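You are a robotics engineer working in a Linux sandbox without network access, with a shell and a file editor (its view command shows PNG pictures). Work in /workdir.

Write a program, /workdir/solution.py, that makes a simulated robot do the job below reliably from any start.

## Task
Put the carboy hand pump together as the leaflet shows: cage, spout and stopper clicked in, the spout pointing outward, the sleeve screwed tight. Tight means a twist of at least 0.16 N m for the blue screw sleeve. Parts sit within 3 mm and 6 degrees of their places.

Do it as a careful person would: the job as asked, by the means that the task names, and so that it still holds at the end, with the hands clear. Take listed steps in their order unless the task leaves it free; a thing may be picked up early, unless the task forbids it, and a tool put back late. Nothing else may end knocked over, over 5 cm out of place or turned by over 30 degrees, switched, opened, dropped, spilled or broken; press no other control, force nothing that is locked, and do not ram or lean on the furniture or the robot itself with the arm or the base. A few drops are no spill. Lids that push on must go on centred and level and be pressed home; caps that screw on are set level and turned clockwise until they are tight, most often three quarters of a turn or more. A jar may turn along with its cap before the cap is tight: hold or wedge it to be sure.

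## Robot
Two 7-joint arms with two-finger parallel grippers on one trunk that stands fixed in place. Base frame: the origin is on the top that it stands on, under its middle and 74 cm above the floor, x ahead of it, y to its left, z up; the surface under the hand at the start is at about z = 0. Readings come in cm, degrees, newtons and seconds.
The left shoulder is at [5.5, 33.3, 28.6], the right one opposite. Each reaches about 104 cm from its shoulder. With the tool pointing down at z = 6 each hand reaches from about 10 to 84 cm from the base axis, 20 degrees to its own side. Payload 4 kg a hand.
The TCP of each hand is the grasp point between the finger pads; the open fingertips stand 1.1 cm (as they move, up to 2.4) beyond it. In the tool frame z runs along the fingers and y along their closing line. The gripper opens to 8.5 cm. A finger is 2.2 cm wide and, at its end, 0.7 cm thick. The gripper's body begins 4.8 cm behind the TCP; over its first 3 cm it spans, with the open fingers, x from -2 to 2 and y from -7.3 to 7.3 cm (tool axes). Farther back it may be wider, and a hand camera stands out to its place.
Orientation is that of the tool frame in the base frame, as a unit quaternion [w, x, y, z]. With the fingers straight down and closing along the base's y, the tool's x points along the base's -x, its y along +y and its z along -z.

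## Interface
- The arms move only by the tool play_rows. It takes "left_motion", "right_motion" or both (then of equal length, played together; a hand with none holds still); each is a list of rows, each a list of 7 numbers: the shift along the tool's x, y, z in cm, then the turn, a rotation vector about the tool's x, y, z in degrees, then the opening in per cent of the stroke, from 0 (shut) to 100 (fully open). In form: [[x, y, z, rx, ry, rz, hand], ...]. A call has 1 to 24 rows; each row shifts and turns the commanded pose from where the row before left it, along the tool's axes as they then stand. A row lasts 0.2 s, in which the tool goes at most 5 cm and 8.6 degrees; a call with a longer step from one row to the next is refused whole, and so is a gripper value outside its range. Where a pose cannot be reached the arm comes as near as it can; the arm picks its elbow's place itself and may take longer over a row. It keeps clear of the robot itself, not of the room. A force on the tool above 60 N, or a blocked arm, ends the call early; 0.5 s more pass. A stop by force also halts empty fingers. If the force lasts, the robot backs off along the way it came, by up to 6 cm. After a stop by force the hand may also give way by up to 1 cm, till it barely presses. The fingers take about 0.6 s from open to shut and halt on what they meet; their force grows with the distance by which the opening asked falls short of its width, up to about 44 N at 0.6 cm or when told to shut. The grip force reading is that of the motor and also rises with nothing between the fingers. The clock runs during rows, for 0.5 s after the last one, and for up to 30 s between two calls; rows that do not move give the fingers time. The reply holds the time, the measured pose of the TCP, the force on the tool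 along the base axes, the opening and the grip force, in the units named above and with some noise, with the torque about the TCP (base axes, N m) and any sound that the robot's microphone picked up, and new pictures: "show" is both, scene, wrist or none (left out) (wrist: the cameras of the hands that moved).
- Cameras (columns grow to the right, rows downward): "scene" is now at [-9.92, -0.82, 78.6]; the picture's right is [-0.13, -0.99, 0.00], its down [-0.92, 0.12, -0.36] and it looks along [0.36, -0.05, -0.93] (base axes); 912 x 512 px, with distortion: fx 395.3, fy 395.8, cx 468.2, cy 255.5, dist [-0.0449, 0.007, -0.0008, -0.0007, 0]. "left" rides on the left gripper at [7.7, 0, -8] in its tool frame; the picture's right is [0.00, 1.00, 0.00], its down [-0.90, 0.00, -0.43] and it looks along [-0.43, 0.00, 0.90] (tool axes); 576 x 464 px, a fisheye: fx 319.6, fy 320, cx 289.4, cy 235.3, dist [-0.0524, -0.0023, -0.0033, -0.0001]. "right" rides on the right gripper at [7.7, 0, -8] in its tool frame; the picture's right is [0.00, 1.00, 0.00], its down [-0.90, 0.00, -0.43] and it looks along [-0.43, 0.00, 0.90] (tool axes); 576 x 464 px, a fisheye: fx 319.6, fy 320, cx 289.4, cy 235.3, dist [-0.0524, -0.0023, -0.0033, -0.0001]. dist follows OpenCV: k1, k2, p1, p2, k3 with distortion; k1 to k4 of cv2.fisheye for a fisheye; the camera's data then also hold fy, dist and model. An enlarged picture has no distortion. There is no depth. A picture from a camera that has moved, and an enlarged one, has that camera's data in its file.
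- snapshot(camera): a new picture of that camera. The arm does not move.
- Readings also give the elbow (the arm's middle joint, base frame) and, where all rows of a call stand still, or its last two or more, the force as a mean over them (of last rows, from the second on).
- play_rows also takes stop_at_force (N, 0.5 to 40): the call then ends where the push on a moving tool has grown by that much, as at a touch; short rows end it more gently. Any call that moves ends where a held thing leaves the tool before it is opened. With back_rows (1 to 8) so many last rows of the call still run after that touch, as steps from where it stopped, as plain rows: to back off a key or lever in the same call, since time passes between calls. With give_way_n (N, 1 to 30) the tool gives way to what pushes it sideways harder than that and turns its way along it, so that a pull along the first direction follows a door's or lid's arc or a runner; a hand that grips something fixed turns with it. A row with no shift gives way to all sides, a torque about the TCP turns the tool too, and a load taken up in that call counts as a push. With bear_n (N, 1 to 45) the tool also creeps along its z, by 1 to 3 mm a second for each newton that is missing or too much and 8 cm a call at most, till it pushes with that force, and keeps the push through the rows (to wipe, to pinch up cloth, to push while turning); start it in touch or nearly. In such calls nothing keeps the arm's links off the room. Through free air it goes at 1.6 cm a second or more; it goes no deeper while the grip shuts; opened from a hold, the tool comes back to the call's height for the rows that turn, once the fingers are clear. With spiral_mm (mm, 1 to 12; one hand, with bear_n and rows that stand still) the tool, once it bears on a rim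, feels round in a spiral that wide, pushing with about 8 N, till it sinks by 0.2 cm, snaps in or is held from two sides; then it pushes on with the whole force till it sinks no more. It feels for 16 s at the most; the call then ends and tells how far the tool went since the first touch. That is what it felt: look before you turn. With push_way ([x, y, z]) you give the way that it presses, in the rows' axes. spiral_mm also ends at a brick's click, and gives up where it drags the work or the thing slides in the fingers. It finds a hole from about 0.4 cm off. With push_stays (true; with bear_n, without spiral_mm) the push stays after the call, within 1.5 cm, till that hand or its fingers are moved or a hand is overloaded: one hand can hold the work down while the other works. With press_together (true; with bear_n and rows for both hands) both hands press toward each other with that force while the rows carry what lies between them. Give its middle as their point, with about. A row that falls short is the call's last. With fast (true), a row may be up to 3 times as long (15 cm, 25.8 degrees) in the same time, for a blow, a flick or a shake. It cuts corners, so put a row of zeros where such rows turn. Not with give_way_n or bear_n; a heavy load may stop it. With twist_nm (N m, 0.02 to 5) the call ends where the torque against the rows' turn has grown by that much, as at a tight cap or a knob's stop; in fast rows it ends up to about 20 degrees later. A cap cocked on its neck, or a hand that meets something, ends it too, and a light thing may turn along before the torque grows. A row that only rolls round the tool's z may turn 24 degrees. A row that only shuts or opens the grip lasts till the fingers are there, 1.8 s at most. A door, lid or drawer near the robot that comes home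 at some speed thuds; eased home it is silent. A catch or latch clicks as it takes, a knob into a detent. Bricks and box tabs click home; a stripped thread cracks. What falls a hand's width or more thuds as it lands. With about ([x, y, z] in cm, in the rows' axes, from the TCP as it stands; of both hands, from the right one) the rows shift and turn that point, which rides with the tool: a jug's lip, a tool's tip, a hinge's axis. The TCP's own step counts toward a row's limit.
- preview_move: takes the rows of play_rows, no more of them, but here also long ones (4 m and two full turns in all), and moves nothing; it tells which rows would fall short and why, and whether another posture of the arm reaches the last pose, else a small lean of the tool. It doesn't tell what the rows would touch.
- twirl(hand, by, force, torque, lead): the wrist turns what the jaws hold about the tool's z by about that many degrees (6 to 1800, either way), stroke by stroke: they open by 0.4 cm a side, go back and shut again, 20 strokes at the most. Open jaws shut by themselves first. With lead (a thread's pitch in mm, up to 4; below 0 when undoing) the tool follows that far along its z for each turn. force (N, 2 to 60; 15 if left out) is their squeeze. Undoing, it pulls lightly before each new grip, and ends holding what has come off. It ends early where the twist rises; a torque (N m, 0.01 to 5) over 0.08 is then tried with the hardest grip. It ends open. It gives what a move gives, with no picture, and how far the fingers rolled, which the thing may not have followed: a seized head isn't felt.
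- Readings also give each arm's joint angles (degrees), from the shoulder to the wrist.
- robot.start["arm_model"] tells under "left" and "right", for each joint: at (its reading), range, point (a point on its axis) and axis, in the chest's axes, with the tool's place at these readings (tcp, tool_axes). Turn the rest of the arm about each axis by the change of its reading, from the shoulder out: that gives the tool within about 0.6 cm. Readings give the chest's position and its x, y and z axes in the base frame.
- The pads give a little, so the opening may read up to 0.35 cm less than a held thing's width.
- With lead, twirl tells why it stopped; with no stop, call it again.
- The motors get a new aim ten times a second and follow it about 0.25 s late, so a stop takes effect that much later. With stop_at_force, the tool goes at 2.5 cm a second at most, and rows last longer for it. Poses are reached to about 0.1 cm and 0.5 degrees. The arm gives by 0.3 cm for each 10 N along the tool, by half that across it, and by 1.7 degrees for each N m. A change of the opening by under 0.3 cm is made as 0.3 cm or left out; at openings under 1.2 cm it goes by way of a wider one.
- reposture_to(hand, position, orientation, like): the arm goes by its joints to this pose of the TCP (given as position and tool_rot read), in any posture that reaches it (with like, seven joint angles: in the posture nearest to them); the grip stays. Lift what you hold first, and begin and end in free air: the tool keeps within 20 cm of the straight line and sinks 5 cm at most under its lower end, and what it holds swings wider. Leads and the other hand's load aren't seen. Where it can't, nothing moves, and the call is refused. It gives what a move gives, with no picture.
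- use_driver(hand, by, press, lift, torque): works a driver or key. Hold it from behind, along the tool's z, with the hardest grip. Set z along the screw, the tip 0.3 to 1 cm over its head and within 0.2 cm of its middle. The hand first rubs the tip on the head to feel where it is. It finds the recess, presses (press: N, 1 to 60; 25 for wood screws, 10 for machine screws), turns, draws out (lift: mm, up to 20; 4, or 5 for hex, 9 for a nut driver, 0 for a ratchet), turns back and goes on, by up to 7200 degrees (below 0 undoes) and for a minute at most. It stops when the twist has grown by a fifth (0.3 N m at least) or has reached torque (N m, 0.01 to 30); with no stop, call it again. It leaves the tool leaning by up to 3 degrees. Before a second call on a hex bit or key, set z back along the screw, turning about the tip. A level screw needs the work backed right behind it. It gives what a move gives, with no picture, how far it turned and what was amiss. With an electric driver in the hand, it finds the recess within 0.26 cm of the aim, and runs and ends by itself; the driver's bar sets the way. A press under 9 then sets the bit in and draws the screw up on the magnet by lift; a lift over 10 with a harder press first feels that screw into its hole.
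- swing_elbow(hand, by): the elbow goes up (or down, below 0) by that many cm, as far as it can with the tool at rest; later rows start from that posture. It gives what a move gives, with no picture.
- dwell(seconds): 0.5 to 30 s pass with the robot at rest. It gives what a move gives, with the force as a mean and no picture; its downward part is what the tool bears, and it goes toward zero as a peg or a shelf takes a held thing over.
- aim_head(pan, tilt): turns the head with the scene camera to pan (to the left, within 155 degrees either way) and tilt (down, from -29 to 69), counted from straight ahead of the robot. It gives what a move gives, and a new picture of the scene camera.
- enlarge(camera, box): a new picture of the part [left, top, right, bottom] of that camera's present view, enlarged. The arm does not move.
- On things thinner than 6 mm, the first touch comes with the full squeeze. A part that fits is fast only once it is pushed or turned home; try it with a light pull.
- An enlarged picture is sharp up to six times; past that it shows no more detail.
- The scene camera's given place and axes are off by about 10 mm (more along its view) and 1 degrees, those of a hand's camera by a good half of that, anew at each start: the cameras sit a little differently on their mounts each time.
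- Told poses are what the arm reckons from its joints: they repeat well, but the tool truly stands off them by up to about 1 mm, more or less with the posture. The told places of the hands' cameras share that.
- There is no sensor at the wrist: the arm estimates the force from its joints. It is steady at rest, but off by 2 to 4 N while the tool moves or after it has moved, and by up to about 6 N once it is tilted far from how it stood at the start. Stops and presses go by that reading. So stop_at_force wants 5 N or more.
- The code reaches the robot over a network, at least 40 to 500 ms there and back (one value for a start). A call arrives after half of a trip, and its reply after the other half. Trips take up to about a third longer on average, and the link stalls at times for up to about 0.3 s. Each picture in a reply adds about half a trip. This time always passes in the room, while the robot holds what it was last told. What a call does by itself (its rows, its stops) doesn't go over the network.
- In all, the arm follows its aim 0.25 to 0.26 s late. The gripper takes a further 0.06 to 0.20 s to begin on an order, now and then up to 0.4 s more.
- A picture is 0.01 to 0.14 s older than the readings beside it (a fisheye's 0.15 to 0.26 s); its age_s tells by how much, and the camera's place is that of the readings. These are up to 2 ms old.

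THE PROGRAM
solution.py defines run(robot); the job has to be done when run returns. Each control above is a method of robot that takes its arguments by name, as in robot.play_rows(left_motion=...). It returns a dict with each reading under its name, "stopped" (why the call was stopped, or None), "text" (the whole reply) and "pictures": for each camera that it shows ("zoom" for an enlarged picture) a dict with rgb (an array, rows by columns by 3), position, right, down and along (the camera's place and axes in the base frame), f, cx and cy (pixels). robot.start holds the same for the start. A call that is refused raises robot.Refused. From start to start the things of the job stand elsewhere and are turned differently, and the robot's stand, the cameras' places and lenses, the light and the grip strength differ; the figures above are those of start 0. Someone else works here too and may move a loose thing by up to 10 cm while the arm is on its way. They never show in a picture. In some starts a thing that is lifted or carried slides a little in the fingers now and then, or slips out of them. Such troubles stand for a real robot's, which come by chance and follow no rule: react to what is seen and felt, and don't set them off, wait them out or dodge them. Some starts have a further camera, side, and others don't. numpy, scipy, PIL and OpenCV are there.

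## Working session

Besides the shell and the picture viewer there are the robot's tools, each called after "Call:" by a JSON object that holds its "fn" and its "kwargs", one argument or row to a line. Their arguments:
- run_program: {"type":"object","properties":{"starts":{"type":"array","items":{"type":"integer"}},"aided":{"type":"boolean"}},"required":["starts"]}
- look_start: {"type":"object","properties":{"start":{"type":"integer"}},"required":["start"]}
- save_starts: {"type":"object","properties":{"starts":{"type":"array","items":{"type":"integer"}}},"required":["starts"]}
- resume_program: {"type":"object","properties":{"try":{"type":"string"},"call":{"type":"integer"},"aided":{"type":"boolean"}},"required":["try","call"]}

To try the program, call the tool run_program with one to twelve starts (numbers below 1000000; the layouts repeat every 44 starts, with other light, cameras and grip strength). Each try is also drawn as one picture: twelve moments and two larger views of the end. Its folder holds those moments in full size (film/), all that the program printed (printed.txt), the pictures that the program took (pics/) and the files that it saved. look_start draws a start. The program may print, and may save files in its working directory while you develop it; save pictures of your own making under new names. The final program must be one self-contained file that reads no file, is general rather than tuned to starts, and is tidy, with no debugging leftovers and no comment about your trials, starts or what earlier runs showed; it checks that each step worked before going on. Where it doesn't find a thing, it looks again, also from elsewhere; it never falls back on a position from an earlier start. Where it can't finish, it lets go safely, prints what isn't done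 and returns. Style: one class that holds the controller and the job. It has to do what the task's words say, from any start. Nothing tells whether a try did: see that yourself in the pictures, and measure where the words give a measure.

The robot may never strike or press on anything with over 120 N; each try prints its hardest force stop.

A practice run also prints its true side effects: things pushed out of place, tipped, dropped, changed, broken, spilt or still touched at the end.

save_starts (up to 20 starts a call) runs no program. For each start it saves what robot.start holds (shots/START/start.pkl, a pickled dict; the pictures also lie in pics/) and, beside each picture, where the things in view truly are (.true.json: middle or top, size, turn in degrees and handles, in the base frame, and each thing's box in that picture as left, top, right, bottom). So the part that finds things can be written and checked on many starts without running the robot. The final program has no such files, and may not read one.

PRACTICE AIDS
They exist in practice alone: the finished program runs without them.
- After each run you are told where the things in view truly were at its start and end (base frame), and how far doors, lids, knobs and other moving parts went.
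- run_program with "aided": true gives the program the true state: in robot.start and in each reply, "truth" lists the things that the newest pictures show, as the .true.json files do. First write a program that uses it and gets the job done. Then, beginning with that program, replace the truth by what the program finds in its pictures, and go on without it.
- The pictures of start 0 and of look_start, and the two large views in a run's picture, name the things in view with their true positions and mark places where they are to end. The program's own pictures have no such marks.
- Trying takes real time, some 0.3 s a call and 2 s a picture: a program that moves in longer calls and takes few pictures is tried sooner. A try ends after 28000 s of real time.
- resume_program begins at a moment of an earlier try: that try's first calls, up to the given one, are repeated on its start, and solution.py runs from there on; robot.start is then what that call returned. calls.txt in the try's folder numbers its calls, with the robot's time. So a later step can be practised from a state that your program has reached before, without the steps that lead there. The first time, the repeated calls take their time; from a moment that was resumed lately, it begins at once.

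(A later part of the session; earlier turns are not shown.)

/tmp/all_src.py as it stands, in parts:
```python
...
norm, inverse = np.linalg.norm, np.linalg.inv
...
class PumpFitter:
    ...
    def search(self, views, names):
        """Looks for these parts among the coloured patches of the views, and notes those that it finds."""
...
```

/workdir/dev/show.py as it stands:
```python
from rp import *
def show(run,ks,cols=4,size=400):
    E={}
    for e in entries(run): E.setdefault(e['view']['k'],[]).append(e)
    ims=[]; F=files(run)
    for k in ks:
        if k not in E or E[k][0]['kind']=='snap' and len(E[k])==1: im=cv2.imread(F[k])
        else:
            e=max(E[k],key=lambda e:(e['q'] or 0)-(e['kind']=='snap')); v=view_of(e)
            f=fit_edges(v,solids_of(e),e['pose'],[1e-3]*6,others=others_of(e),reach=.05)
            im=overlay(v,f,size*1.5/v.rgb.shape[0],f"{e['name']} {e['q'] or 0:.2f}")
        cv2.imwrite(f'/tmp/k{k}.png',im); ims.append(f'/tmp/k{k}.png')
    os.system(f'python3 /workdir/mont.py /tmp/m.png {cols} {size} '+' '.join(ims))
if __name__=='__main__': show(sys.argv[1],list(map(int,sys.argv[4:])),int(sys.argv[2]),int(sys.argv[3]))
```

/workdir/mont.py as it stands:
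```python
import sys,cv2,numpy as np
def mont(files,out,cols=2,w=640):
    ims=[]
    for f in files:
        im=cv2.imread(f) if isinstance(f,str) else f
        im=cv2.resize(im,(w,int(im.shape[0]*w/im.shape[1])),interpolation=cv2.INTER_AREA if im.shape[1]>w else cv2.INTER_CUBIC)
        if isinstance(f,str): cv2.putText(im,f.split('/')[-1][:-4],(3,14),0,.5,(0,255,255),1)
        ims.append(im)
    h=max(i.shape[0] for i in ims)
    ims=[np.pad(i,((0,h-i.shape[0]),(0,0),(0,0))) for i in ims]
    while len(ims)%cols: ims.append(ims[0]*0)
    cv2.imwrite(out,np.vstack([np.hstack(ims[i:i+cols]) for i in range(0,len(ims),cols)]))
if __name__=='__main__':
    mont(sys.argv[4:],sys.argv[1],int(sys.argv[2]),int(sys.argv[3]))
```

Call:
{"fn": "run_program", "kwargs": {
  "starts": [0,6,7,8,13,15,16,21,22,23,24,25],
  "aided": true
}}

```text
start 0: the program ran to its end; ended at 2421 s after 1102 calls; force stops 0; side effects: none; picture: runs/031_start0/film.png
truly, at the start (base frame, cm): hand pump body middle [19.0, 7.8, 3.7], turned -25.0 degrees; red mushroom valve middle [29.6, 32.5, 1.4], turned -9.0 degrees; pale blue bellows middle [17.7, 27.6, 2.7], turned 82.0 degrees; white push top middle [16.1, -15.3, 2.3], turned 162.0 degrees; white valve cage middle [24.2, 21.7, 1.7], turned -35.0 degrees; blue screw sleeve middle [26.5, -15.3, 3.1], turned -169.0 degrees; white spout middle [25.4, -23.4, 4.6], turned -2.0 degrees; red vent stopper middle [31.9, -25.2, 1.2], turned 130.0 degrees; hand pump leaflet middle [49.1, 3.1, 13.3], turned -89.0 degrees; spout parts tray middle [24.3, -18.5, 2.5], turned -92.0 degrees; valve parts tray middle [25.2, 28.2, 0.7], turned -89.0 degrees
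truly, at the end (base frame, cm): hand pump body middle [19.1, 10.1, 3.7], turned -16.0 degrees; white push top middle [18.8, 10.1, 11.7], turned 168.0 degrees; blue screw sleeve middle [18.8, 10.2, 8.7], turned 99.0 degrees; white spout middle [27.0, 7.8, 8.5], turned -16.0 degrees; red vent stopper middle [14.1, 11.6, 5.8], turned 144.0 degrees; valve parts tray middle [25.2, 28.2, 0.7], turned -89.0 degrees; spout parts tray middle [24.2, -18.4, 2.5], turned -93.0 degrees
[131] cage: test drop
[208] cage: the cage does not go in
[299] cage: the body has moved
[341] cage: the cage has moved
[486] top: test drop
[845] spout: test drop
[1102] The pump is put together.

start 6: the program ran to its end; ended at 1957 s after 854 calls; force stops 0; side effects: none; picture: runs/031_start6/film.png
truly, at the start (base frame, cm): hand pump body middle [30.2, 1.5, 3.7], turned 115.0 degrees; red mushroom valve middle [26.1, 26.2, 1.4], turned 109.0 degrees; pale blue bellows middle [34.9, 30.5, 2.7], turned -173.0 degrees; white push top middle [22.2, -14.7, 2.3], turned -32.0 degrees; white valve cage middle [21.8, 27.0, 1.7], turned 80.0 degrees; blue screw sleeve middle [34.6, -17.3, 3.1], turned -12.0 degrees; white spout middle [30.7, -24.1, 4.6], turned 2.0 degrees; red vent stopper middle [23.2, -23.4, 1.2], turned 23.0 degrees; hand pump leaflet middle [53.7, 5.2, 13.3], turned -87.0 degrees; valve parts tray middle [28.7, 28.2, 0.7], turned -91.0 degrees; spout parts tray middle [29.2, -19.4, 2.5], turned -88.0 degrees
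truly, at the end (base frame, cm): hand pump body middle [30.7, 0.7, 3.7], turned 86.0 degrees; red mushroom valve middle [30.7, 0.3, 7.1], turned 170.0 degrees; pale blue bellows middle [30.6, 0.3, 8.3], turned -54.0 degrees; white push top middle [30.7, 0.2, 11.7], turned -106.0 degrees; white valve cage middle [30.7, 0.3, 7.3], turned 180.0 degrees; blue screw sleeve middle [30.7, 0.3, 8.7], turned 75.0 degrees; white spout middle [31.2, 8.9, 8.5], turned 87.0 degrees; red vent stopper middle [30.4, -4.6, 5.8], turned -107.0 degrees; valve parts tray middle [28.7, 28.2, 0.7], turned -91.0 degrees; spout parts tray middle [29.2, -19.3, 2.5], turned -88.0 degrees
truly, parts that move: carboy pump slides from 0 (shut) to 30 (open) mm: -0 at the start, -0 to -0 on the way, -0 at the end
[105] valve: test drop
[254] cage: test drop
[592] spout: test drop
[854] The pump is put together.

start 7: the program ran to its end; ended at 1466 s after 723 calls; force stops 0; side effects: none; picture: runs/031_start7/film.png
truly, at the start (base frame, cm): hand pump body middle [46.4, -4.2, 3.7], turned -56.0 degrees; red mushroom valve middle [26.7, -8.3, 1.4], turned 160.0 degrees; pale blue bellows middle [29.0, -2.3, 2.7], turned -5.0 degrees; white push top middle [66.2, -2.7, 2.3], turned -91.0 degrees; white valve cage middle [21.9, 8.1, 1.7], turned -37.0 degrees; blue screw sleeve middle [64.3, 7.6, 3.1], turned 144.0 degrees; white spout middle [73.8, -0.8, 4.6], turned 83.0 degrees; red vent stopper middle [71.4, -7.1, 1.2], turned -77.0 degrees; hand pump leaflet middle [44.9, 23.6, 13.3], turned 0.0 degrees; valve parts tray middle [27.0, -0.6, 0.7], turned -4.0 degrees; spout parts tray middle [68.9, -1.5, 2.5], turned -6.0 degrees
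truly, at the end (base frame, cm): hand pump body middle [47.1, -4.0, 3.7], turned -80.0 degrees; pale blue bellows middle [46.9, -3.5, 8.3], turned 157.0 degrees; white push top middle [46.9, -3.5, 11.7], turned -24.0 degrees; blue screw sleeve middle [44.0, -16.0, 2.7], turned 39.0 degrees; white spout middle [73.8, -0.8, 4.6], turned 83.0 degrees; red vent stopper middle [71.4, -7.1, 1.2], turned -77.0 degrees; hand pump leaflet middle [44.9, 23.6, 13.3], turned 0.0 degrees
truly, parts that move: carboy pump slides from 0 (shut) to 30 (open) mm: -0 at the start, -0 to -0 on the way, -0 at the end
[200] top: test drop
[297] sleeve: test drop
[357] sleeve: the sleeve does not go in
[447] sleeve: the sleeve does not go in
[501] sleeve: the sleeve does not go in
[554] sleeve: the sleeve does not go in
[649] sleeve: the sleeve does not go in
[706] sleeve: the sleeve does not go in
[723] Not done: sleeve, spout, stopper.

start 8: the program ran to its end; ended at 1648 s after 764 calls; force stops 0; side effects: none; picture: runs/031_start8/film.png
truly, at the start (base frame, cm): hand pump body middle [27.3, -10.3, 3.7], turned -79.0 degrees; red mushroom valve middle [35.5, 14.0, 1.4], turned 32.0 degrees; pale blue bellows middle [29.9, 8.2, 2.7], turned -43.0 degrees; white push top middle [21.8, -30.8, 2.3], turned 38.0 degrees; white valve cage middle [21.7, 17.0, 1.7], turned 176.0 degrees; blue screw sleeve middle [35.1, -34.4, 3.1], turned 92.0 degrees; white spout middle [31.3, -41.7, 4.6], turned -3.0 degrees; red vent stopper middle [29.0, -36.9, 1.2], turned 108.0 degrees; hand pump leaflet middle [54.8, -10.8, 13.3], turned -92.0 degrees; valve parts tray middle [30.3, 10.5, 0.7], turned -90.0 degrees; spout parts tray middle [30.4, -36.9, 2.5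], turned -93.0 degrees; carboy pump middle [93.0, 21.0, 26.7], slid to -0.0 (shut 0.0, open 3.0)
truly, at the end (base frame, cm): hand pump body middle [26.3, -9.2, 3.7], turned 77.0 degrees; white push top middle [26.2, -9.6, 11.7], turned -88.0 degrees; blue screw sleeve middle [26.2, -9.6, 8.7], turned -11.0 degrees; white spout middle [28.1, -1.2, 8.5], turned 77.0 degrees; red vent stopper middle [25.2, -14.4, 5.8], turned -77.0 degrees; spout parts tray middle [30.4, -36.9, 2.5], turned -93.0 degrees; valve parts tray middle [30.3, 10.5, 0.7], turned -90.0 degrees; hand pump leaflet middle [54.8, -10.8, 13.3], turned -92.0 degrees
truly, parts that move: carboy pump slides from 0 (shut) to 30 (open) mm: -0 at the start, -0 to -0 on the way, -0 at the end
[124] cage: test drop
[237] top: test drop
[288] top: reposture_to was refused: it found no way there; nothing moved
[294] top: reposture_to was refused: it found no way there; nothing moved
[543] spout: test drop
[764] The pump is put together.

start 13: the program ran to its end; ended at 1582 s after 811 calls; force stops 0; side effects: none; picture: runs/031_start13/film.png
truly, at the start (base frame, cm): hand pump body middle [27.9, -7.2, 3.7], turned 157.0 degrees; red mushroom valve middle [29.8, 21.3, 1.4], turned 78.0 degrees; pale blue bellows middle [38.7, 10.3, 2.7], turned 162.0 degrees; white push top middle [22.3, -25.8, 2.3], turned -81.0 degrees; white valve cage middle [21.1, 19.0, 1.7], turned 101.0 degrees; blue screw sleeve middle [34.2, -28.2, 3.1], turned -108.0 degrees; white spout middle [26.6, -34.8, 4.6], turned -18.0 degrees; red vent stopper middle [29.8, -23.4, 1.2], turned -54.0 degrees; valve parts tray middle [30.0, 16.0, 0.7], turned -90.0 degrees; hand pump leaflet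 middle [53.9, -8.5, 13.3], turned -90.0 degrees; spout parts tray middle [26.9, -29.8, 2.5], turned -108.0 degrees
truly, at the end (base frame, cm): hand pump body middle [28.5, -7.8, 3.7], turned -98.0 degrees; pale blue bellows middle [28.5, -7.4, 8.3], turned 17.0 degrees; white push top middle [28.5, -7.3, 11.7], turned -17.0 degrees; white valve cage middle [28.6, -7.4, 7.3], turned -72.0 degrees; blue screw sleeve middle [28.6, -7.4, 8.7], turned -57.0 degrees; white spout middle [27.4, -15.9, 8.5], turned -98.0 degrees; red vent stopper middle [29.6, -23.7, 1.2], turned -97.0 degrees; spout parts tray middle [26.6, -29.7, 2.5], turned -109.0 degrees; valve parts tray middle [30.0, 16.0, 0.7], turned -90.0 degrees; hand pump leaflet middle [53.9, -8.5, 13.3], turned -90.0 degrees
[103] valve: test drop
[300] sleeve: test drop
[548] spout: test drop
[609] spout: the spout cannot be set down as planned
[709] stopper: the stopper cannot be taken up
[718] stopper: the stopper cannot be taken up
[742] stopper: the stopper cannot be taken up
[751] stopper: the stopper cannot be taken up
[760] stopper: the stopper cannot be taken up
[789] stopper: the right hand did not get through
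[803] stopper: the right hand did not get through
[811] Not done: stopper.

start 15: the program ran to its end; ended at 1089 s after 535 calls; force stops 0; side effects: none; picture: runs/031_start15/film.png
truly, at the start (base frame, cm): hand pump body middle [25.3, -14.6, 3.7], turned 40.0 degrees; red mushroom valve middle [21.3, 12.3, 1.4], turned 174.0 degrees; pale blue bellows middle [36.4, 14.8, 2.7], turned 77.0 degrees; white push top middle [21.2, -31.4, 2.3], turned -96.0 degrees; white valve cage middle [34.9, 8.7, 1.7], turned -166.0 degrees; blue screw sleeve middle [30.8, -31.0, 3.1], turned -177.0 degrees; white spout middle [27.9, -41.0, 4.6], turned -6.0 degrees; red vent stopper middle [21.5, -37.3, 1.2], turned 33.0 degrees; hand pump leaflet middle [55.3, -10.9, 13.3], turned -86.0 degrees; spout parts tray middle [27.2, -36.0, 2.5], turned -96.0 degrees; valve parts tray middle [29.1, 12.2, 0.7], turned -102.0 degrees
truly, at the end (base frame, cm): hand pump body middle [23.5, -17.7, 3.7], turned 21.0 degrees; red mushroom valve middle [24.0, -18.8, 7.1], turned 44.0 degrees; pale blue bellows middle [36.4, 14.8, 2.7], turned 77.0 degrees; white push top middle [21.2, -31.4, 2.3], turned -96.0 degrees; white valve cage middle [17.5, -10.9, 1.3], turned -117.0 degrees; blue screw sleeve middle [30.8, -31.0, 3.1], turned -177.0 degrees; white spout middle [27.9, -41.0, 4.6], turned -6.0 degrees; red vent stopper middle [21.5, -37.3, 1.2], turned 33.0 degrees; spout parts tray middle [27.2, -36.0, 2.5], turned -96.0 degrees; valve parts tray middle [29.1, 12.2, 0.7], turned -102.0 degrees; hand pump leaflet middle [55.3, -10.9, 13.3], turned -86.0 degrees
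truly, parts that move: carboy pump slides from 0 (shut) to 30 (open) mm: -0 at the start, -0 to -0 on the way, -0 at the end
[124] cage: test drop
[204] cage: the cage does not go in
[290] cage: the cage has slipped
[342] cage: the cage has slipped
[386] cage: the body has moved
[474] cage: the cage has slipped
[520] cage: the cage has slipped
[535] Not done: cage, bellows, top, sleeve, spout, stopper.

start 16: the program ran to its end; ended at 1488 s after 854 calls; force stops 0; side effects: none; picture: runs/031_start16/film.png
truly, at the start (base frame, cm): hand pump body middle [28.2, 2.2, 3.7], turned -153.0 degrees; red mushroom valve middle [21.4, 29.5, 1.4], turned 128.0 degrees; pale blue bellows middle [33.4, 25.3, 2.7], turned -126.0 degrees; white push top middle [21.6, -17.8, 2.3], turned 77.0 degrees; white valve cage middle [21.1, 22.9, 1.7], turned -57.0 degrees; blue screw sleeve middle [34.2, -18.1, 3.1], turned -49.0 degrees; white spout middle [31.2, -24.8, 4.6], turned 0.0 degrees; red vent stopper middle [26.9, -17.0, 1.2], turned -100.0 degrees; hand pump leaflet middle [55.0, 5.4, 13.3], turned -87.0 degrees; valve parts tray middle [30.1, 24.7, 0.7], turned -92.0 degrees; spout parts tray middle [30.0, -20.0, 2.5], turned -90.0 degrees
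truly, at the end (base frame, cm): hand pump body middle [29.3, 1.5, 3.7], turned -74.0 degrees; white push top middle [29.2, 1.9, 11.7], turned 4.0 degrees; blue screw sleeve middle [29.2, 1.9, 8.7], turned 176.0 degrees; white spout middle [31.5, -6.4, 8.5], turned -74.0 degrees; red vent stopper middle [27.9, 6.6, 5.8], turned 82.0 degrees; valve parts tray middle [30.1, 24.7, 0.7], turned -92.0 degrees; spout parts tray middle [30.0, -20.0, 2.5], turned -90.0 degrees
[107] valve: test drop
[267] top: test drop
[585] spout: test drop
[644] spout: the spout cannot be set down as planned
[854] The pump is put together.

start 21: the program ran to its end; ended at 2686 s after 1252 calls; force stops 0; side effects: none; picture: runs/031_start21/film.png
truly, at the start (base frame, cm): hand pump body middle [26.3, -12.8, 3.7], turned -63.0 degrees; red mushroom valve middle [30.6, 4.3, 1.4], turned -71.0 degrees; pale blue bellows middle [33.3, 11.0, 2.7], turned 128.0 degrees; white push top middle [25.4, -31.2, 2.3], turned 31.0 degrees; white valve cage middle [21.2, 7.8, 1.7], turned 57.0 degrees; blue screw sleeve middle [38.2, -30.0, 3.1], turned -113.0 degrees; white spout middle [30.8, -38.4, 4.6], turned -3.0 degrees; red vent stopper middle [21.6, -38.0, 1.6], turned -93.0 degrees; hand pump leaflet middle [54.5, -9.9, 13.3], turned -89.0 degrees; valve parts tray middle [29.6, 6.9, 0.7], turned -85.0 degrees; spout parts tray middle [29.8, -33.6, 2.5], turned -93.0 degrees; carboy pump middle [93.0, 21.0, 26.7], slid to -0.0 (shut 0.0, open 3.0)
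truly, at the end (base frame, cm): hand pump body middle [28.8, -13.4, 3.7], turned -85.0 degrees; red mushroom valve middle [28.8, -13.0, 7.1], turned 67.0 degrees; pale blue bellows middle [28.7, -13.0, 8.3], turned -5.0 degrees; white push top middle [28.8, -13.0, 11.7], turned 61.0 degrees; white valve cage middle [28.8, -13.0, 7.3], turned -128.0 degrees; blue screw sleeve middle [28.8, -13.0, 8.7], turned -31.0 degrees; white spout middle [29.5, -21.5, 8.5], turned -85.0 degrees; red vent stopper middle [28.4, -8.1, 5.8], turned -117.0 degrees; spout parts tray middle [29.9, -33.7, 2.5], turned -93.0 degrees; valve parts tray middle [29.6, 6.9, 0.7], turned -85.0 degrees; hand pump leaflet middle [54.5, -9.9, 13.3], turned -89.0 degrees
truly, parts that move: carboy pump slides from 0 (shut) to 30 (open) mm: -0 at the start, -0 to -0 on the way, -0 at the end
[129] cage: the cage has moved
[152] cage: test drop
[240] cage: the cage is not where it was
[439] sleeve: test drop
[499] sleeve: the body is not where it was
[727] spout: test drop
[868] spout: it or the body is not to be seen
[910] spout: the spout is not where it was
[950] spout: the spout is not where it was
[997] spout: the spout is not where it was
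[1108] spout: the right hand did not get through
[1252] The pump is put together.

start 22: the program ran to its end; ended at 1725 s after 875 calls; force stops 0; side effects: none; picture: runs/031_start22/film.png
truly, at the start (base frame, cm): hand pump body middle [26.7, 1.8, 3.7], turned -140.0 degrees; red mushroom valve middle [23.7, 29.1, 1.4], turned -115.0 degrees; pale blue bellows middle [28.0, 20.6, 2.7], turned -81.0 degrees; white push top middle [21.1, -20.7, 2.3], turned -176.0 degrees; white valve cage middle [28.6, 29.0, 1.7], turned -153.0 degrees; blue screw sleeve middle [32.9, -17.5, 3.1], turned 113.0 degrees; white spout middle [30.0, -26.5, 4.6], turned 0.0 degrees; red vent stopper middle [26.5, -21.3, 1.2], turned 164.0 degrees; hand pump leaflet middle [55.0, 0.2, 13.3], turned -88.0 degrees; valve parts tray middle [28.8, 22.5, 0.7], turned -96.0 degrees; spout parts tray middle [28.8, -21.7, 2.5], turned -90.0 degrees
truly, at the end (base frame, cm): hand pump body middle [27.3, 2.9, 3.7], turned 81.0 degrees; pale blue bellows middle [27.3, 2.5, 8.3], turned 18.0 degrees; white push top middle [27.3, 2.5, 11.7], turned -75.0 degrees; white valve cage middle [27.2, 2.5, 7.3], turned 108.0 degrees; blue screw sleeve middle [27.2, 2.5, 8.7], turned 13.0 degrees; white spout middle [28.6, 11.0, 8.5], turned 81.0 degrees; red vent stopper middle [26.4, -2.3, 5.8], turned 115.0 degrees; spout parts tray middle [28.7, -21.7, 2.5], turned -89.0 degrees; valve parts tray middle [28.8, 22.5, 0.7], turned -96.0 degrees
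truly, parts that move: brown mailer left inner wall turns from 90 (shut) to 0 (open) degrees: 0 at the start, 0 to 0 on the way, 0 at the end; carboy pump slides from 0 (shut) to 30 (open) mm: -0 at the start, -0 to -0 on the way, -0 at the end
[131] cage: the cage is not where it was
[248] top: test drop
[513] spout: test drop
[568] spout: the spout cannot be set down as planned
[713] stopper: test drop
[735] stopper: the stopper has moved
[875] The pump is put together.

start 23: the program ran to its end; ended at 1932 s after 957 calls; force stops 0; side effects: none; picture: runs/031_start23/film.png
truly, at the start (base frame, cm): hand pump body middle [27.9, -8.1, 3.7], turned -53.0 degrees; red mushroom valve middle [23.1, 11.7, 1.4], turned -12.0 degrees; pale blue bellows middle [37.8, 16.4, 2.7], turned -128.0 degrees; white push top middle [21.1, -31.2, 2.3], turned 6.0 degrees; white valve cage middle [31.0, 17.5, 1.7], turned 79.0 degrees; blue screw sleeve middle [32.3, -26.6, 3.1], turned 36.0 degrees; white spout middle [31.3, -36.9, 4.6], turned 5.0 degrees; red vent stopper middle [30.5, -33.8, 1.2], turned 30.0 degrees; hand pump leaflet middle [54.2, -6.6, 13.3], turned -90.0 degrees; valve parts tray middle [29.8, 14.1, 0.7], turned -87.0 degrees; spout parts tray middle [29.7, -32.2, 2.5], turned -85.0 degrees
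truly, at the end (base frame, cm): hand pump body middle [27.2, -6.8, 3.7], turned 76.0 degrees; white push top middle [27.1, -7.1, 11.7], turned 117.0 degrees; blue screw sleeve middle [27.1, -7.2, 8.7], turned -86.0 degrees; white spout middle [29.2, 1.2, 8.5], turned 76.0 degrees; red vent stopper middle [25.9, -11.9, 5.8], turned -49.0 degrees; spout parts tray middle [29.7, -32.3, 2.5], turned -85.0 degrees; valve parts tray middle [29.8, 14.1, 0.7], turned -87.0 degrees
truly, parts that move: carboy pump slides from 0 (shut) to 30 (open) mm: -0 at the start, -0 to -0 on the way, -0 at the end
[99] valve: test drop
[189] valve: the valve has slipped
[389] top: test drop
[640] spout: test drop
[736] spout: the spout cannot be brought to its seat
[957] The pump is put together.

start 24: the program ran to its end; ended at 1408 s after 705 calls; force stops 0; side effects: none; picture: runs/031_start24/film.png
truly, at the start (base frame, cm): hand pump body middle [25.0, -2.9, 3.7], turned 140.0 degrees; red mushroom valve middle [30.5, 15.6, 1.4], turned -38.0 degrees; pale blue bellows middle [31.6, 27.4, 2.7], turned -154.0 degrees; white push top middle [23.5, -23.8, 2.3], turned -155.0 degrees; white valve cage middle [26.2, 20.9, 1.7], turned -79.0 degrees; blue screw sleeve middle [37.1, -21.9, 3.1], turned -91.0 degrees; white spout middle [31.6, -30.4, 4.6], turned -1.0 degrees; red vent stopper middle [30.5, -19.0, 1.2], turned -11.0 degrees; hand pump leaflet middle [54.9, 9.0, 13.3], turned -91.0 degrees; spout parts tray middle [30.5, -25.6, 2.5], turned -91.0 degrees; valve parts tray middle [29.0, 21.1, 0.7], turned -80.0 degrees
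truly, at the end (base frame, cm): hand pump body middle [26.1, -2.5, 3.7], turned -94.0 degrees; white push top middle [26.1, -2.2, 11.7], turned -8.0 degrees; blue screw sleeve middle [26.2, -2.1, 8.7], turned 10.0 degrees; white spout middle [25.5, -10.6, 8.5], turned -95.0 degrees; red vent stopper middle [18.9, -14.8, 0.8], turned 100.0 degrees; spout parts tray middle [30.5, -25.4, 2.5], turned -91.0 degrees; valve parts tray middle [29.0, 21.1, 0.7], turned -80.0 degrees
[124] cage: test drop
[439] spout: test drop
[597] stopper: test drop
[622] stopper: the stopper is not where it was
[646] stopper: the stopper cannot be taken up
[655] stopper: the stopper cannot be taken up
[664] stopper: the stopper cannot be taken up
[687] stopper: the stopper cannot be taken up
[696] stopper: the stopper cannot be taken up
[705] Not done: stopper.

start 25: the program ran to its end; ended at 1392 s after 730 calls; force stops 0; side effects: none; picture: runs/031_start25/film.png
truly, at the start (base frame, cm): hand pump body middle [23.5, -3.1, 3.7], turned -79.0 degrees; red mushroom valve middle [34.3, 21.9, 1.4], turned 155.0 degrees; pale blue bellows middle [36.4, 11.3, 2.7], turned -40.0 degrees; white push top middle [24.5, -27.4, 2.3], turned -90.0 degrees; white valve cage middle [23.2, 17.1, 1.7], turned -42.0 degrees; blue screw sleeve middle [34.9, -25.0, 3.1], turned 87.0 degrees; white spout middle [30.5, -34.8, 4.6], turned 3.0 degrees; red vent stopper middle [21.3, -35.2, 1.6], turned -87.0 degrees; hand pump leaflet middle [54.8, -5.7, 13.3], turned -85.0 degrees; spout parts tray middle [29.0, -30.0, 2.5], turned -87.0 degrees; valve parts tray middle [28.4, 15.9, 0.7], turned -93.0 degrees
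truly, at the end (base frame, cm): hand pump body middle [22.3, -1.4, 3.7], turned 140.0 degrees; white push top middle [22.6, -1.6, 11.7], turned 136.0 degrees; blue screw sleeve middle [22.6, -1.6, 8.7], turned -41.0 degrees; white spout middle [16.0, 3.9, 8.5], turned 141.0 degrees; red vent stopper middle [26.3, -4.8, 5.8], turned -143.0 degrees; spout parts tray middle [29.0, -30.0, 2.5], turned -87.0 degrees; valve parts tray middle [28.4, 15.9, 0.7], turned -93.0 degrees
[101] valve: test drop
[262] sleeve: test drop
[460] spout: test drop
[503] spout: the right hand did not get through
[547] spout: the right hand did not get through
[730] The pump is put together.
```

```bash
cd /workdir; W=160 ./lg 031_start7 262 358 'route|unseen|leaflet|see#.* (24|26|50) ' | tail -42; echo; W=160 ./lg 031_start15 176 345 'route|unseen|leaflet|see#.* (24|26|50) |PLAN.*None 0' | head -70
```

```text
[264] see#110 l top 1 [54.72 -2.85 -0.01] yaw -0 lean 0 q 0.88 share 0.96 sc 20.2 err [0.02 0.05 -0.06] tilt 0/0
[269] held#111 top w 3.99 (([0.01, -0. , -0.04, -0.06, -0.15, 0.]), 'q 0.88', 'err [-0. 0. 0.07] tilt 0/0')
[272] see#112 l body 1 [46.02 -3.99 -0.02] yaw -56 lean 0 q 0.69 share 0.69 sc 49.1 err [-0.04 -0.03 -0.02 -0.9]
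[274] see#113 l body 1 [46.02 -3.94 -0.] yaw -56 lean 0 q 0.76 share 0.70 sc 61.8 err [-0.04 0.02 -0. -1.03]
[276] held#114 top w 3.99 (([-0.06, 0.03, 0.02, -0.02, -0.22, -0.]), 'q 0.95', 'err [-0. 0.01 -0.01] tilt 0/1')
[278] glide left STOP off [0.09 -0.09 0.62] F [0.4 -0.8 2.4] w 3.99
[282] see#115 l body 1 [46.02 -3.94 -0.01] yaw -56 lean 0 q 0.76 share 0.80 sc 62.5 err [-0.04 0.02 -0.01 -1.06]
[283] SEAT#116 top [0.01 0.01 0.07 -0.97 0.05 -0.] q 0.90 share 0.85 ('true', ([-0. , -0.07, 11.7]), 0, 'yaw', 26.0, 'bodytilt', 0)
[283] STEP sleeve
[283] PLAN sleeve 86 ('left', 'cost 0.4 pitch 0', ([-0. , 0. , 4.47]), None, None) 0.2s
[283] PICK sleeve left open 7.3 pitch 0 lean 0
[288] see#117 l sleeve 1 [64.31 7.59 0.55] yaw -0 lean 0 q 0.87 share 0.93 sc 41.2 err [0.01 -0.01 0.1] tilt 0/0
[293] held#118 sleeve w 5.98 (([0.04, -0.01, 0.02, 0.06, 0.03, 0.]), 'q 0.92', 'err [-0.06 -0. 0.14] tilt 0/0')
[296] play_rows {} ['heard: thud']
[297] DROPPED sleeve [54.28 1.3 15.74]
[297] PRINT sleeve: test drop
[297] SETBACK
[303] STEP sleeve
[320] see#122 r sleeve 1 [65.03 -1.05 0.69] yaw -0 lean 0 q 0.83 share 0.91 sc 25.5 err [-0.07 -0.05 0.24] tilt 0/180
[320] PLAN sleeve 88 ('right', 'cost 0.9 pitch 15', ([-0. , 0. , 4.54]), None, None) 0.6s
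[320] PICK sleeve right open 7.3 pitch 15 lean 15
[323] see#123 r sleeve 1 [65.07 -1.02 0.75] yaw -0 lean 0 q 0.81 share 0.94 sc 22.9 err [-0.03 -0.02 0.3] tilt 0/180
[328] held#124 sleeve w 5.88 (([0.1 , 0.02, 0.09, 0.06, 0.44, -0.02]), 'q 0.65', 'err [-0.03 -0.04 0.25] tilt 0/180')
[334] see#125 r body 1 [46.01 -4.03 -0.02] yaw -55 lean 0 q 0.77 share 0.78 sc 66.7 err [-0.05 -0.07 -0.02 -0.23]
[336] see#126 r body 1 [46.06 -3.93 -0.04] yaw -55 lean 0 q 0.78 share 0.82 sc 65.4 err [-0. 0.03 -0.04 -0.31]
[338] held#127 sleeve w 5.88 (([-0.01, -0. , 0.04, 0.05, 0.27, -0.01]), 'q 0.67', 'err [-0.07 0.02 0.19] tilt 0/179')
[340] glide right STOP off [0.03 0.07 2.98] F [-1.9 -0.9 2.5] w 5.88
[343] see#128 r body 1 [46.06 -3.97 -0.06] yaw -55 lean 0 q 0.79 share 0.82 sc 64.3 err [-0.01 -0.01 -0.06 -0.36]
[345] held#129 sleeve w 5.88 (([0.05, -0.07, 0.01, 0. , 0.07, -0.]), 'q 0.70', 'err [-0.01 -0.05 0.16] tilt 0/179')
[347] glide right STOP off [-0. 0.03 2.99] F [-1.1 -1.7 1.4] w 5.88
[348] bear right 9 {'spiral_mm': 3} moved [0.32 -0.06 -0.02] F [-0.8 1.2 8.5] other [-0.7 -2. 0.7]
[349] glide right off [0.02 -0.03 -0.4] F [-1. -1.6 -1.4] w 5.88
[351] see#130 r body 1 [46.37 -3.86 -0.05] yaw -56 lean 1 q 0.65 share 0.78 sc 48.3 err [0.1 0. -0.05 0.42]
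[353] held#131 sleeve w 5.88 (([-0.07, 0.04, -0. , 0.07, 0.2 , -0.02]), 'q 0.70', 'err [0.03 -0.04 0.19] tilt 0/179')
[355] glide right STOP off [0.07 0.09 3.] F [-1.3 -1.1 2.4] w 5.88
[356] bear right 9 {'spiral_mm': 4} moved [-0.01 0.09 -0.03] F [0.6 -1.8 9.4] other [-0.7 -2. 0.8]
[357] glide right off [-0.1 -0. -0.42] F [0.5 -0.3 -0.1] w 5.88
[357] PRINT sleeve: the sleeve does not go in
[357] SETBACK

[179] see#73 l body 1 [25.67 -15.76 0.01] yaw 36 lean 0 q 0.78 share 0.84 sc 54.0 err [0.11 0.08 0.01 -0.07]
[181] see#74 l body 1 [25.7 -15.77 -0.01] yaw 36 lean 0 q 0.79 share 0.91 sc 50.9 err [0.14 0.08 -0.01 -0.15]
[183] see#75 l body 1 [25.7 -15.74 -0.02] yaw 36 lean 0 q 0.76 share 0.88 sc 56.4 err [0.13 0.11 -0.02 -0.24]
[185] held#76 cage w 2.96 (([0.03, 0.03, 0.03, -0.12, 0.1 , 0.12]), 'q 0.97', 'err [-0.04 -0.08 0.09] tilt 0/1')
[187] glide left STOP off [0.08 0.05 0.56] F [0.3 -0.4 2.] w 2.96
[190] see#77 l body 1 [25.43 -15.53 -0.04] yaw 35 lean 0 q 0.78 share 0.86 sc 57.2 err [0.06 0.11 -0.04 0.17]
[192] held#78 cage w 2.96 (([0. , 0.01, 0.02, -0.08, 0.11, 0.08]), 'q 0.96', 'err [0.03 -0.04 0.06] tilt 0/0')
[194] glide left STOP off [0.1 -0.05 0.56] F [-0.6 -1.8 2.7] w 2.96
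[195] bear left 9 {'spiral_mm': 3} moved [-0.19 -0.64 -0.13] F [2.2 -2.4 8.5] other [-0.2 -0.4 -0.4]
[196] glide left off [-0.18 0.03 -0.28] F [-0.5 0.2 0.1] w 2.96
[198] see#79 l body 1 [24.9 -15.56 -0.04] yaw 31 lean 0 q 0.79 share 0.84 sc 58.0 err [0.06 0.06 -0.04 0.24]
[200] held#80 cage w 2.96 (([-0.06, -0.02, -0.01, -0.23, 0.76, 0.23]), 'q 0.96', 'err [-0.03 -0.11 0.07] tilt 1/1')
[202] glide left STOP off [0.06 -0.08 0.85] F [1.2 0.1 1.6] w 2.96
[203] bear left 9 {'spiral_mm': 4} moved [-0.24 -0.45 -0.43] F [3.3 -0.9 8.2] other [0. -0.1 -0.2]
[204] glide left off [-0.02 0.09 -0.31] F [1.2 -1. -0.6] w 2.96
[204] PRINT cage: the cage does not go in
[204] SETBACK
[207] held#81 cage w 2.96 (([0.06, 0.04, -0.03, -0.26, 1.06, 0.27]), 'q 0.81', 'err [-0.06 -0. -0.01] tilt 1/3')
[209] glide left off [-0.06 0.06 -0.1] F [-0.1 -0.1 1.6] w 2.92
[210] glide left off [0.04 0.06 0.07] F [-0.5 -0.7 2.9] w 2.92
[213] see#82 l cage 1 [26.02 -5.98 -0.05] yaw 0 lean 0 q 0.97 share 0.64 sc 16.7 err [-0.08 0.02 -0.05] tilt 0/0
[213] PUT [26. -6. 0.] 0
[215] STEP cage
[229] see#88 l bellows 25 [36.39 14.82 0.37] yaw 0 lean 0 q 0.70 share 0.91 sc 13.3 err [-0.01 0.02 -0.03] tilt 0/0
[233] see#92 r spout 72 [24.71 -40.8 0.5] yaw -6 lean 0 q 0.90 share 0.56 sc 18.2 err [-0.05 -0.13 0. 0.05]
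[235] see#94 r spout 72 [24.71 -40.81 0.5] yaw -6 lean 0 q 0.90 share 0.53 sc 19.7 err [-0.06 -0.14 -0. 0.09]
[236] see#95 r spout 72 [24.72 -40.81 0.5] yaw -6 lean 0 q 0.89 share 0.52 sc 19.2 err [-0.05 -0.14 -0. 0.09]
[237] see#96 r spout 72 [24.71 -40.81 0.49] yaw -6 lean 0 q 0.91 share 0.52 sc 19.8 err [-0.06 -0.14 -0.01 0.1]
[257] see#110 r cage 1 [26.04 -6.08 -0.03] yaw -0 lean 0 q 0.97 share 0.78 sc 16.1 err [-0.06 -0.08 -0.03] tilt 0/0
[257] PLAN cage 88 ('right', 'cost 1.2 pitch 0', ([-0. , 0. , 4.13]), None, None) 1.3s
[257] PICK cage right open 4.3 pitch 0 lean 0
[261] see#111 r cage 1 [26.04 -5.95 0.02] yaw 0 lean 0 q 0.96 share 0.81 sc 15.2 err [-0.06 0.05 0.02] tilt 0/0
[266] held#112 cage w 2.92 (([-0.04, 0.01, 0. , -0.02, 0.06, -0.]), 'q 0.98', 'err [-0.06 0.04 -0.02] tilt 0/0')
[271] see#113 r body 1 [24.57 -15.47 0.01] yaw 28 lean 0 q 0.78 share 0.76 sc 60.1 err [0.03 0.02 0.01 -0.09]
[273] see#114 r body 1 [24.55 -15.5 0.01] yaw 28 lean 0 q 0.80 share 0.82 sc 65.5 err [0.01 -0.01 0.01 -0.15]
[275] held#115 cage w 2.92 (([0.02, 0.04, 0.01, -0.02, 0.01, 0.]), 'q 0.97', 'err [-0.04 -0.1 0.02] tilt 0/0')
[277] glide right STOP off [0.07 0.04 0.81] F [0.7 -1.3 1.] w 2.92
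[280] see#116 r body 1 [24.53 -15.54 0.] yaw 28 lean 0 q 0.80 share 0.79 sc 65.7 err [-0.01 -0.04 0. -0.43]
[282] held#117 cage w 2.92 (([-0.14, -0.02, 0.01, 0.1 , 0.31, -0.]), 'q 0.86', 'err [-0.04 -0.25 -0.06] tilt 0/3')
[284] glide right STOP off [0.07 0.08 0.75] F [0.5 -0.5 0.3] w 2.92
[285] play_rows {'bear_n': 9, 'spiral_mm': 3} ['stopped in row 2 (right hand): it sank and bears again, or is held from two sides; the commanded pose is now t']
[285] bear right 9 {'spiral_mm': 3} moved [0.28 -0.09 -0.84] F [-0.9 -1.4 1.] other [0.7 -1.2 -0.9]
[288] see#118 r body 1 [24.51 -15.91 -0.] yaw 25 lean 0 q 0.81 share 0.73 sc 65.0 err [-0.01 -0.03 -0. -0.35]
[290] held#119 cage w 2.88 None
[290] PRINT cage: the cage has slipped
[290] SETBACK
[296] held#120 cage w 2.88 None
[298] glide right off [-0.03 0.01 -0.02] F [1. -0.7 -1.] w 2.88
[299] glide right STOP off [-0.05 0.04 0.36] F [0.2 -1.5 0.2] w 2.88
[302] see#121 r cage 1 [19.45 -9. -0.01] yaw -0 lean 0 q 0.97 share 0.74 sc 16.0 err [-0.05 -0.1 -0.01] tilt 0/0
[302] PUT [20. -8. 0.] 0
[303] STEP cage
[307] see#122 r cage 1 [19.5 -9.05 -0.04] yaw -0 lean 0 q 0.98 share 0.76 sc 16.4 err [-0. -0.15 -0.04] tilt 0/0
[307] PLAN cage 88 ('right', 'cost 1.7 pitch 15', ([0.12, 0. , 4.18]), None, None) 1.4s
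[307] PICK cage right open 4.3 pitch 15 lean 15
[312] see#123 r cage 1 [19.42 -8.93 0.07] yaw -0 lean 0 q 0.94 share 0.75 sc 14.6 err [-0.08 -0.03 0.07] tilt 0/0
[317] held#124 cage w 2.96 (([0.03, -0.01, 0. , -0.03, -0.03, -0.01]), 'q 0.93', 'err [-0.12 -0.02 0.13] tilt 0/0')
[323] see#125 r body 1 [24.54 -15.88 0.01] yaw 25 lean 0 q 0.77 share 0.56 sc 42.5 err [0.02 -0.01 0.01 -0.28]
[325] see#126 r body 1 [24.59 -15.92 0.02] yaw 25 lean 0 q 0.76 share 0.57 sc 45.8 err [0.07 -0.04 0.02 -0.49]
[327] held#127 cage w 2.92 (([-0.03, 0.04, -0.01, -0.04, 0.18, -0.01]), 'q 0.94', 'err [0.08 -0.07 0.1] tilt 0/0')
[329] glide right STOP off [0.06 -0.08 0.7] F [0.3 -1.4 -0.4] w 2.92
[334] held#129 cage w 2.92 (([-0.09, -0.04, -0.01, -0.09, -1.1 , -0.02]), 'q 0.93', 'err [-0.01 -0.04 0.03] tilt 1/2')
[336] glide right STOP off [0.04 -0.01 0.81] F [1.1 -1.1 0.3] w 2.92
[337] play_rows {'bear_n': 9, 'spiral_mm': 3} ['stopped in row 2 (right hand): it sank and bears again, or is held from two sides; the commanded pose is now t']
[337] bear right 9 {'spiral_mm': 3} moved [-0.1 0.04 -0.79] F [0.7 -2. 0.6] other [0.5 -1.2 -1.2]
[342] held#131 cage w 2.92 None
[342] PRINT cage: the cage has slipped
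[342] SETBACK
```

```bash
cd /workdir; cat > dev/t28.py <<'E'
import re,glob,sys,numpy as np
R={}
for f in sorted(sum((glob.glob(f'/workdir/runs/{r}_*/log.txt') for r in sys.argv[1:]),[])):
    body=held=None
    for l in open(f):
        m=re.search(r'see#\d+ (\w) body 1 .*q (\S+).*err \[(.*?)\]',l)
        if m: body=np.array(m[3].split(),float); q=m[2]; hand=m[1]; held=None
        m=re.search(r'held#\d+ (\w+) .*err \[(.*?)\]',l)
        if m and body is not None: held=m[1],np.array(m[2].split(),float),int(l[1:l.index(']')])
        m=re.search(r'glide \w+ STOP off \[(.*?)\]',l)
        if m and held and int(l[1:l.index(']')])-held[2]<4:
            R.setdefault(held[0],[]).append((np.linalg.norm(body[:2]-held[1][:2]),float(m[1].split()[2]),f.split('/')[3],held[2],hand,q)); held=None
        if 'PICK' in l or 'SETBACK' in l: body=None
for k,v in R.items():
    e=np.array([x[0] for x in v]); print(k,len(v),'rel err pct',np.percentile(e,[50,90,97,100]).round(2),'stop',np.percentile([x[1] for x in v],[10,50,80,90,100]).round(2))
    lim={'valve':.3,'cage':.4,'bellows':.3,'top':.3,'sleeve':.3,'spout':1,'stopper':.45}[k]
    print('   ',[(round(x[0],2),*x[1:]) for x in sorted(v,key=lambda x:-x[0])[:6]])
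E
python3 dev/t28.py 027 028 029 030 031 | sed 's/np.float64//g'; grep -h mount runs/031_start15/log.txt
```

```text
valve 57 rel err pct [0.06 0.13 0.13 0.17] stop [0.68 0.72 0.75 0.75 0.88]
    [((0.17), 0.68, '029_start24', 198, 'r', '0.68'), ((0.14), 0.75, '030_start5', 128, 'r', '0.84'), ((0.13), 0.74, '029_start20', 113, 'l', '0.82'), ((0.13), 0.68, '027_start8', 103, 'l', '0.81'), ((0.13), 0.71, '029_start23', 170, 'l', '0.75'), ((0.13), 0.6, '031_start16', 172, 'r', '0.80')]
cage 95 rel err pct [0.1  0.2  0.23 0.27] stop [0.72 0.8  1.28 1.33 1.5 ]
    [((0.27), 0.74, '030_start0', 131, 'l', '0.86'), ((0.25), 0.56, '031_start15', 185, 'l', '0.76'), ((0.24), 1.26, '030_start27', 136, 'l', '0.79'), ((0.23), 1.5, '027_start11', 133, 'l', '0.83'), ((0.21), 0.94, '031_start0', 189, 'l', '0.88'), ((0.21), 0.75, '031_start15', 282, 'r', '0.80')]
bellows 56 rel err pct [0.09 0.15 0.19 0.22] stop [0.56 0.61 0.64 0.66 1.14]
    [((0.22), 0.64, '030_start27', 191, 'l', '0.79'), ((0.21), 0.64, '028_start19', 374, 'r', '0.79'), ((0.18), 0.64, '029_start15', 241, 'l', '0.81'), ((0.16), 0.66, '028_start26', 301, 'r', '0.78'), ((0.15), 0.6, '029_start22', 254, 'l', '0.75'), ((0.15), 0.59, '029_start7', 242, 'r', '0.82')]
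top 53 rel err pct [0.08 0.12 0.14 0.2 ] stop [0.53 0.57 0.6  0.61 0.7 ]
    [((0.2), 0.55, '027_start5', 222, 'r', '0.83'), ((0.14), 0.48, '031_start22', 334, 'l', '0.75'), ((0.14), 0.57, '030_start5', 238, 'r', '0.87'), ((0.13), 0.59, '031_start6', 419, 'r', '0.72'), ((0.12), 0.57, '027_start0', 207, 'l', '0.75'), ((0.12), 0.6, '027_start26', 317, 'l', '0.70')]
sleeve 70 rel err pct [0.08 0.15 0.17 0.21] stop [0.64 0.71 2.98 3.01 3.05]
    [((0.21), 0.66, '028_start26', 474, 'r', '0.70'), ((0.2), 0.72, '029_start25', 383, 'r', '0.74'), ((0.17), 3.03, '031_start7', 687, 'l', '0.58'), ((0.17), 0.68, '027_start26', 341, 'l', '0.72'), ((0.17), 0.71, '031_start16', 361, 'r', '0.60'), ((0.17), 0.71, '029_start15', 334, 'l', '0.83')]
spout 40 rel err pct [0.09 0.26 0.36 0.38] stop [0.28 0.66 1.26 1.43 1.78]
    [((0.38), 0.4, '029_start20', 699, 'r', '0.79'), ((0.37), 0.85, '031_start23', 827, 'r', '0.76'), ((0.3), 0.23, '030_start27', 426, 'r', '0.89'), ((0.3), 1.26, '030_start3', 384, 'r', '0.88'), ((0.26), 0.29, '030_start10', 400, 'r', '0.85'), ((0.26), 1.28, '029_start13', 828, 'r', '0.76')]
stopper 35 rel err pct [0.13 0.2  0.25 0.25] stop [0.72 1.   1.28 1.33 1.42]
    [((0.25), 1.42, '028_start12', 724, 'r', '0.80'), ((0.25), 1.38, '027_start3', 466, 'r', '0.89'), ((0.22), 1.22, '029_start20', 763, 'l', '0.50'), ((0.21), 1.33, '030_start3', 448, 'r', '0.79'), ((0.19), 0.79, '030_start2', 470, 'r', '0.86'), ((0.19), 1.28, '031_start16', 804, 'l', '0.85')]
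[31] mount left [-0.46  0.35 -0.49  0.19 -0.5  -0.02] err [-0.01  0.03  0.   -0.25]
[54] mount right [-0.95 -0.3   0.    0.48 -0.07 -0.87] err [-0.04 -0.04  0.   -0.14]
```

```bash
cd /workdir; grep -E "SEAT|DROPPED" runs/031_start15/log.txt | cut -c1-200; cd dev; python3 show.py 031_start15 4 330 75 76 77 79 114 118 119 126; cp /tmp/m.png /tmp/a.png;  python3 show.py 031_start7 4 330 117 122 123 124; cp /tmp/m.png /tmp/b.png; python3 -c "
import cv2,numpy as np
cv2.imwrite('/tmp/m.png',np.vstack([cv2.imread('/tmp/a.png'),cv2.imread('/tmp/b.png')]))"; grep "see#122" ../runs/031_start7/log.txt
```

```text
[111] SEAT#47 valve [-0.    0.05  0.14 -0.01  0.23  0.  ] q 0.94 share 0.67 ('true', array([0.06, 0.04, 7.1 ]), 0, 'yaw', 160.0, 'bodytilt', 0)
[124] DROPPED cage [31.76  1.3  13.52]
[320] see#122 r sleeve 1 [65.03 -1.05  0.69] yaw -0 lean 0 q 0.83 share 0.91 sc 25.5 err [-0.07 -0.05  0.24] tilt 0/180
[320] see#122 r sleeve 26 [65.03 -1.05  0.68] yaw -0 lean 0 q 0.82 share 0.88 sc 25.1 err [-0.07 -0.05  0.23] tilt 0/180
```

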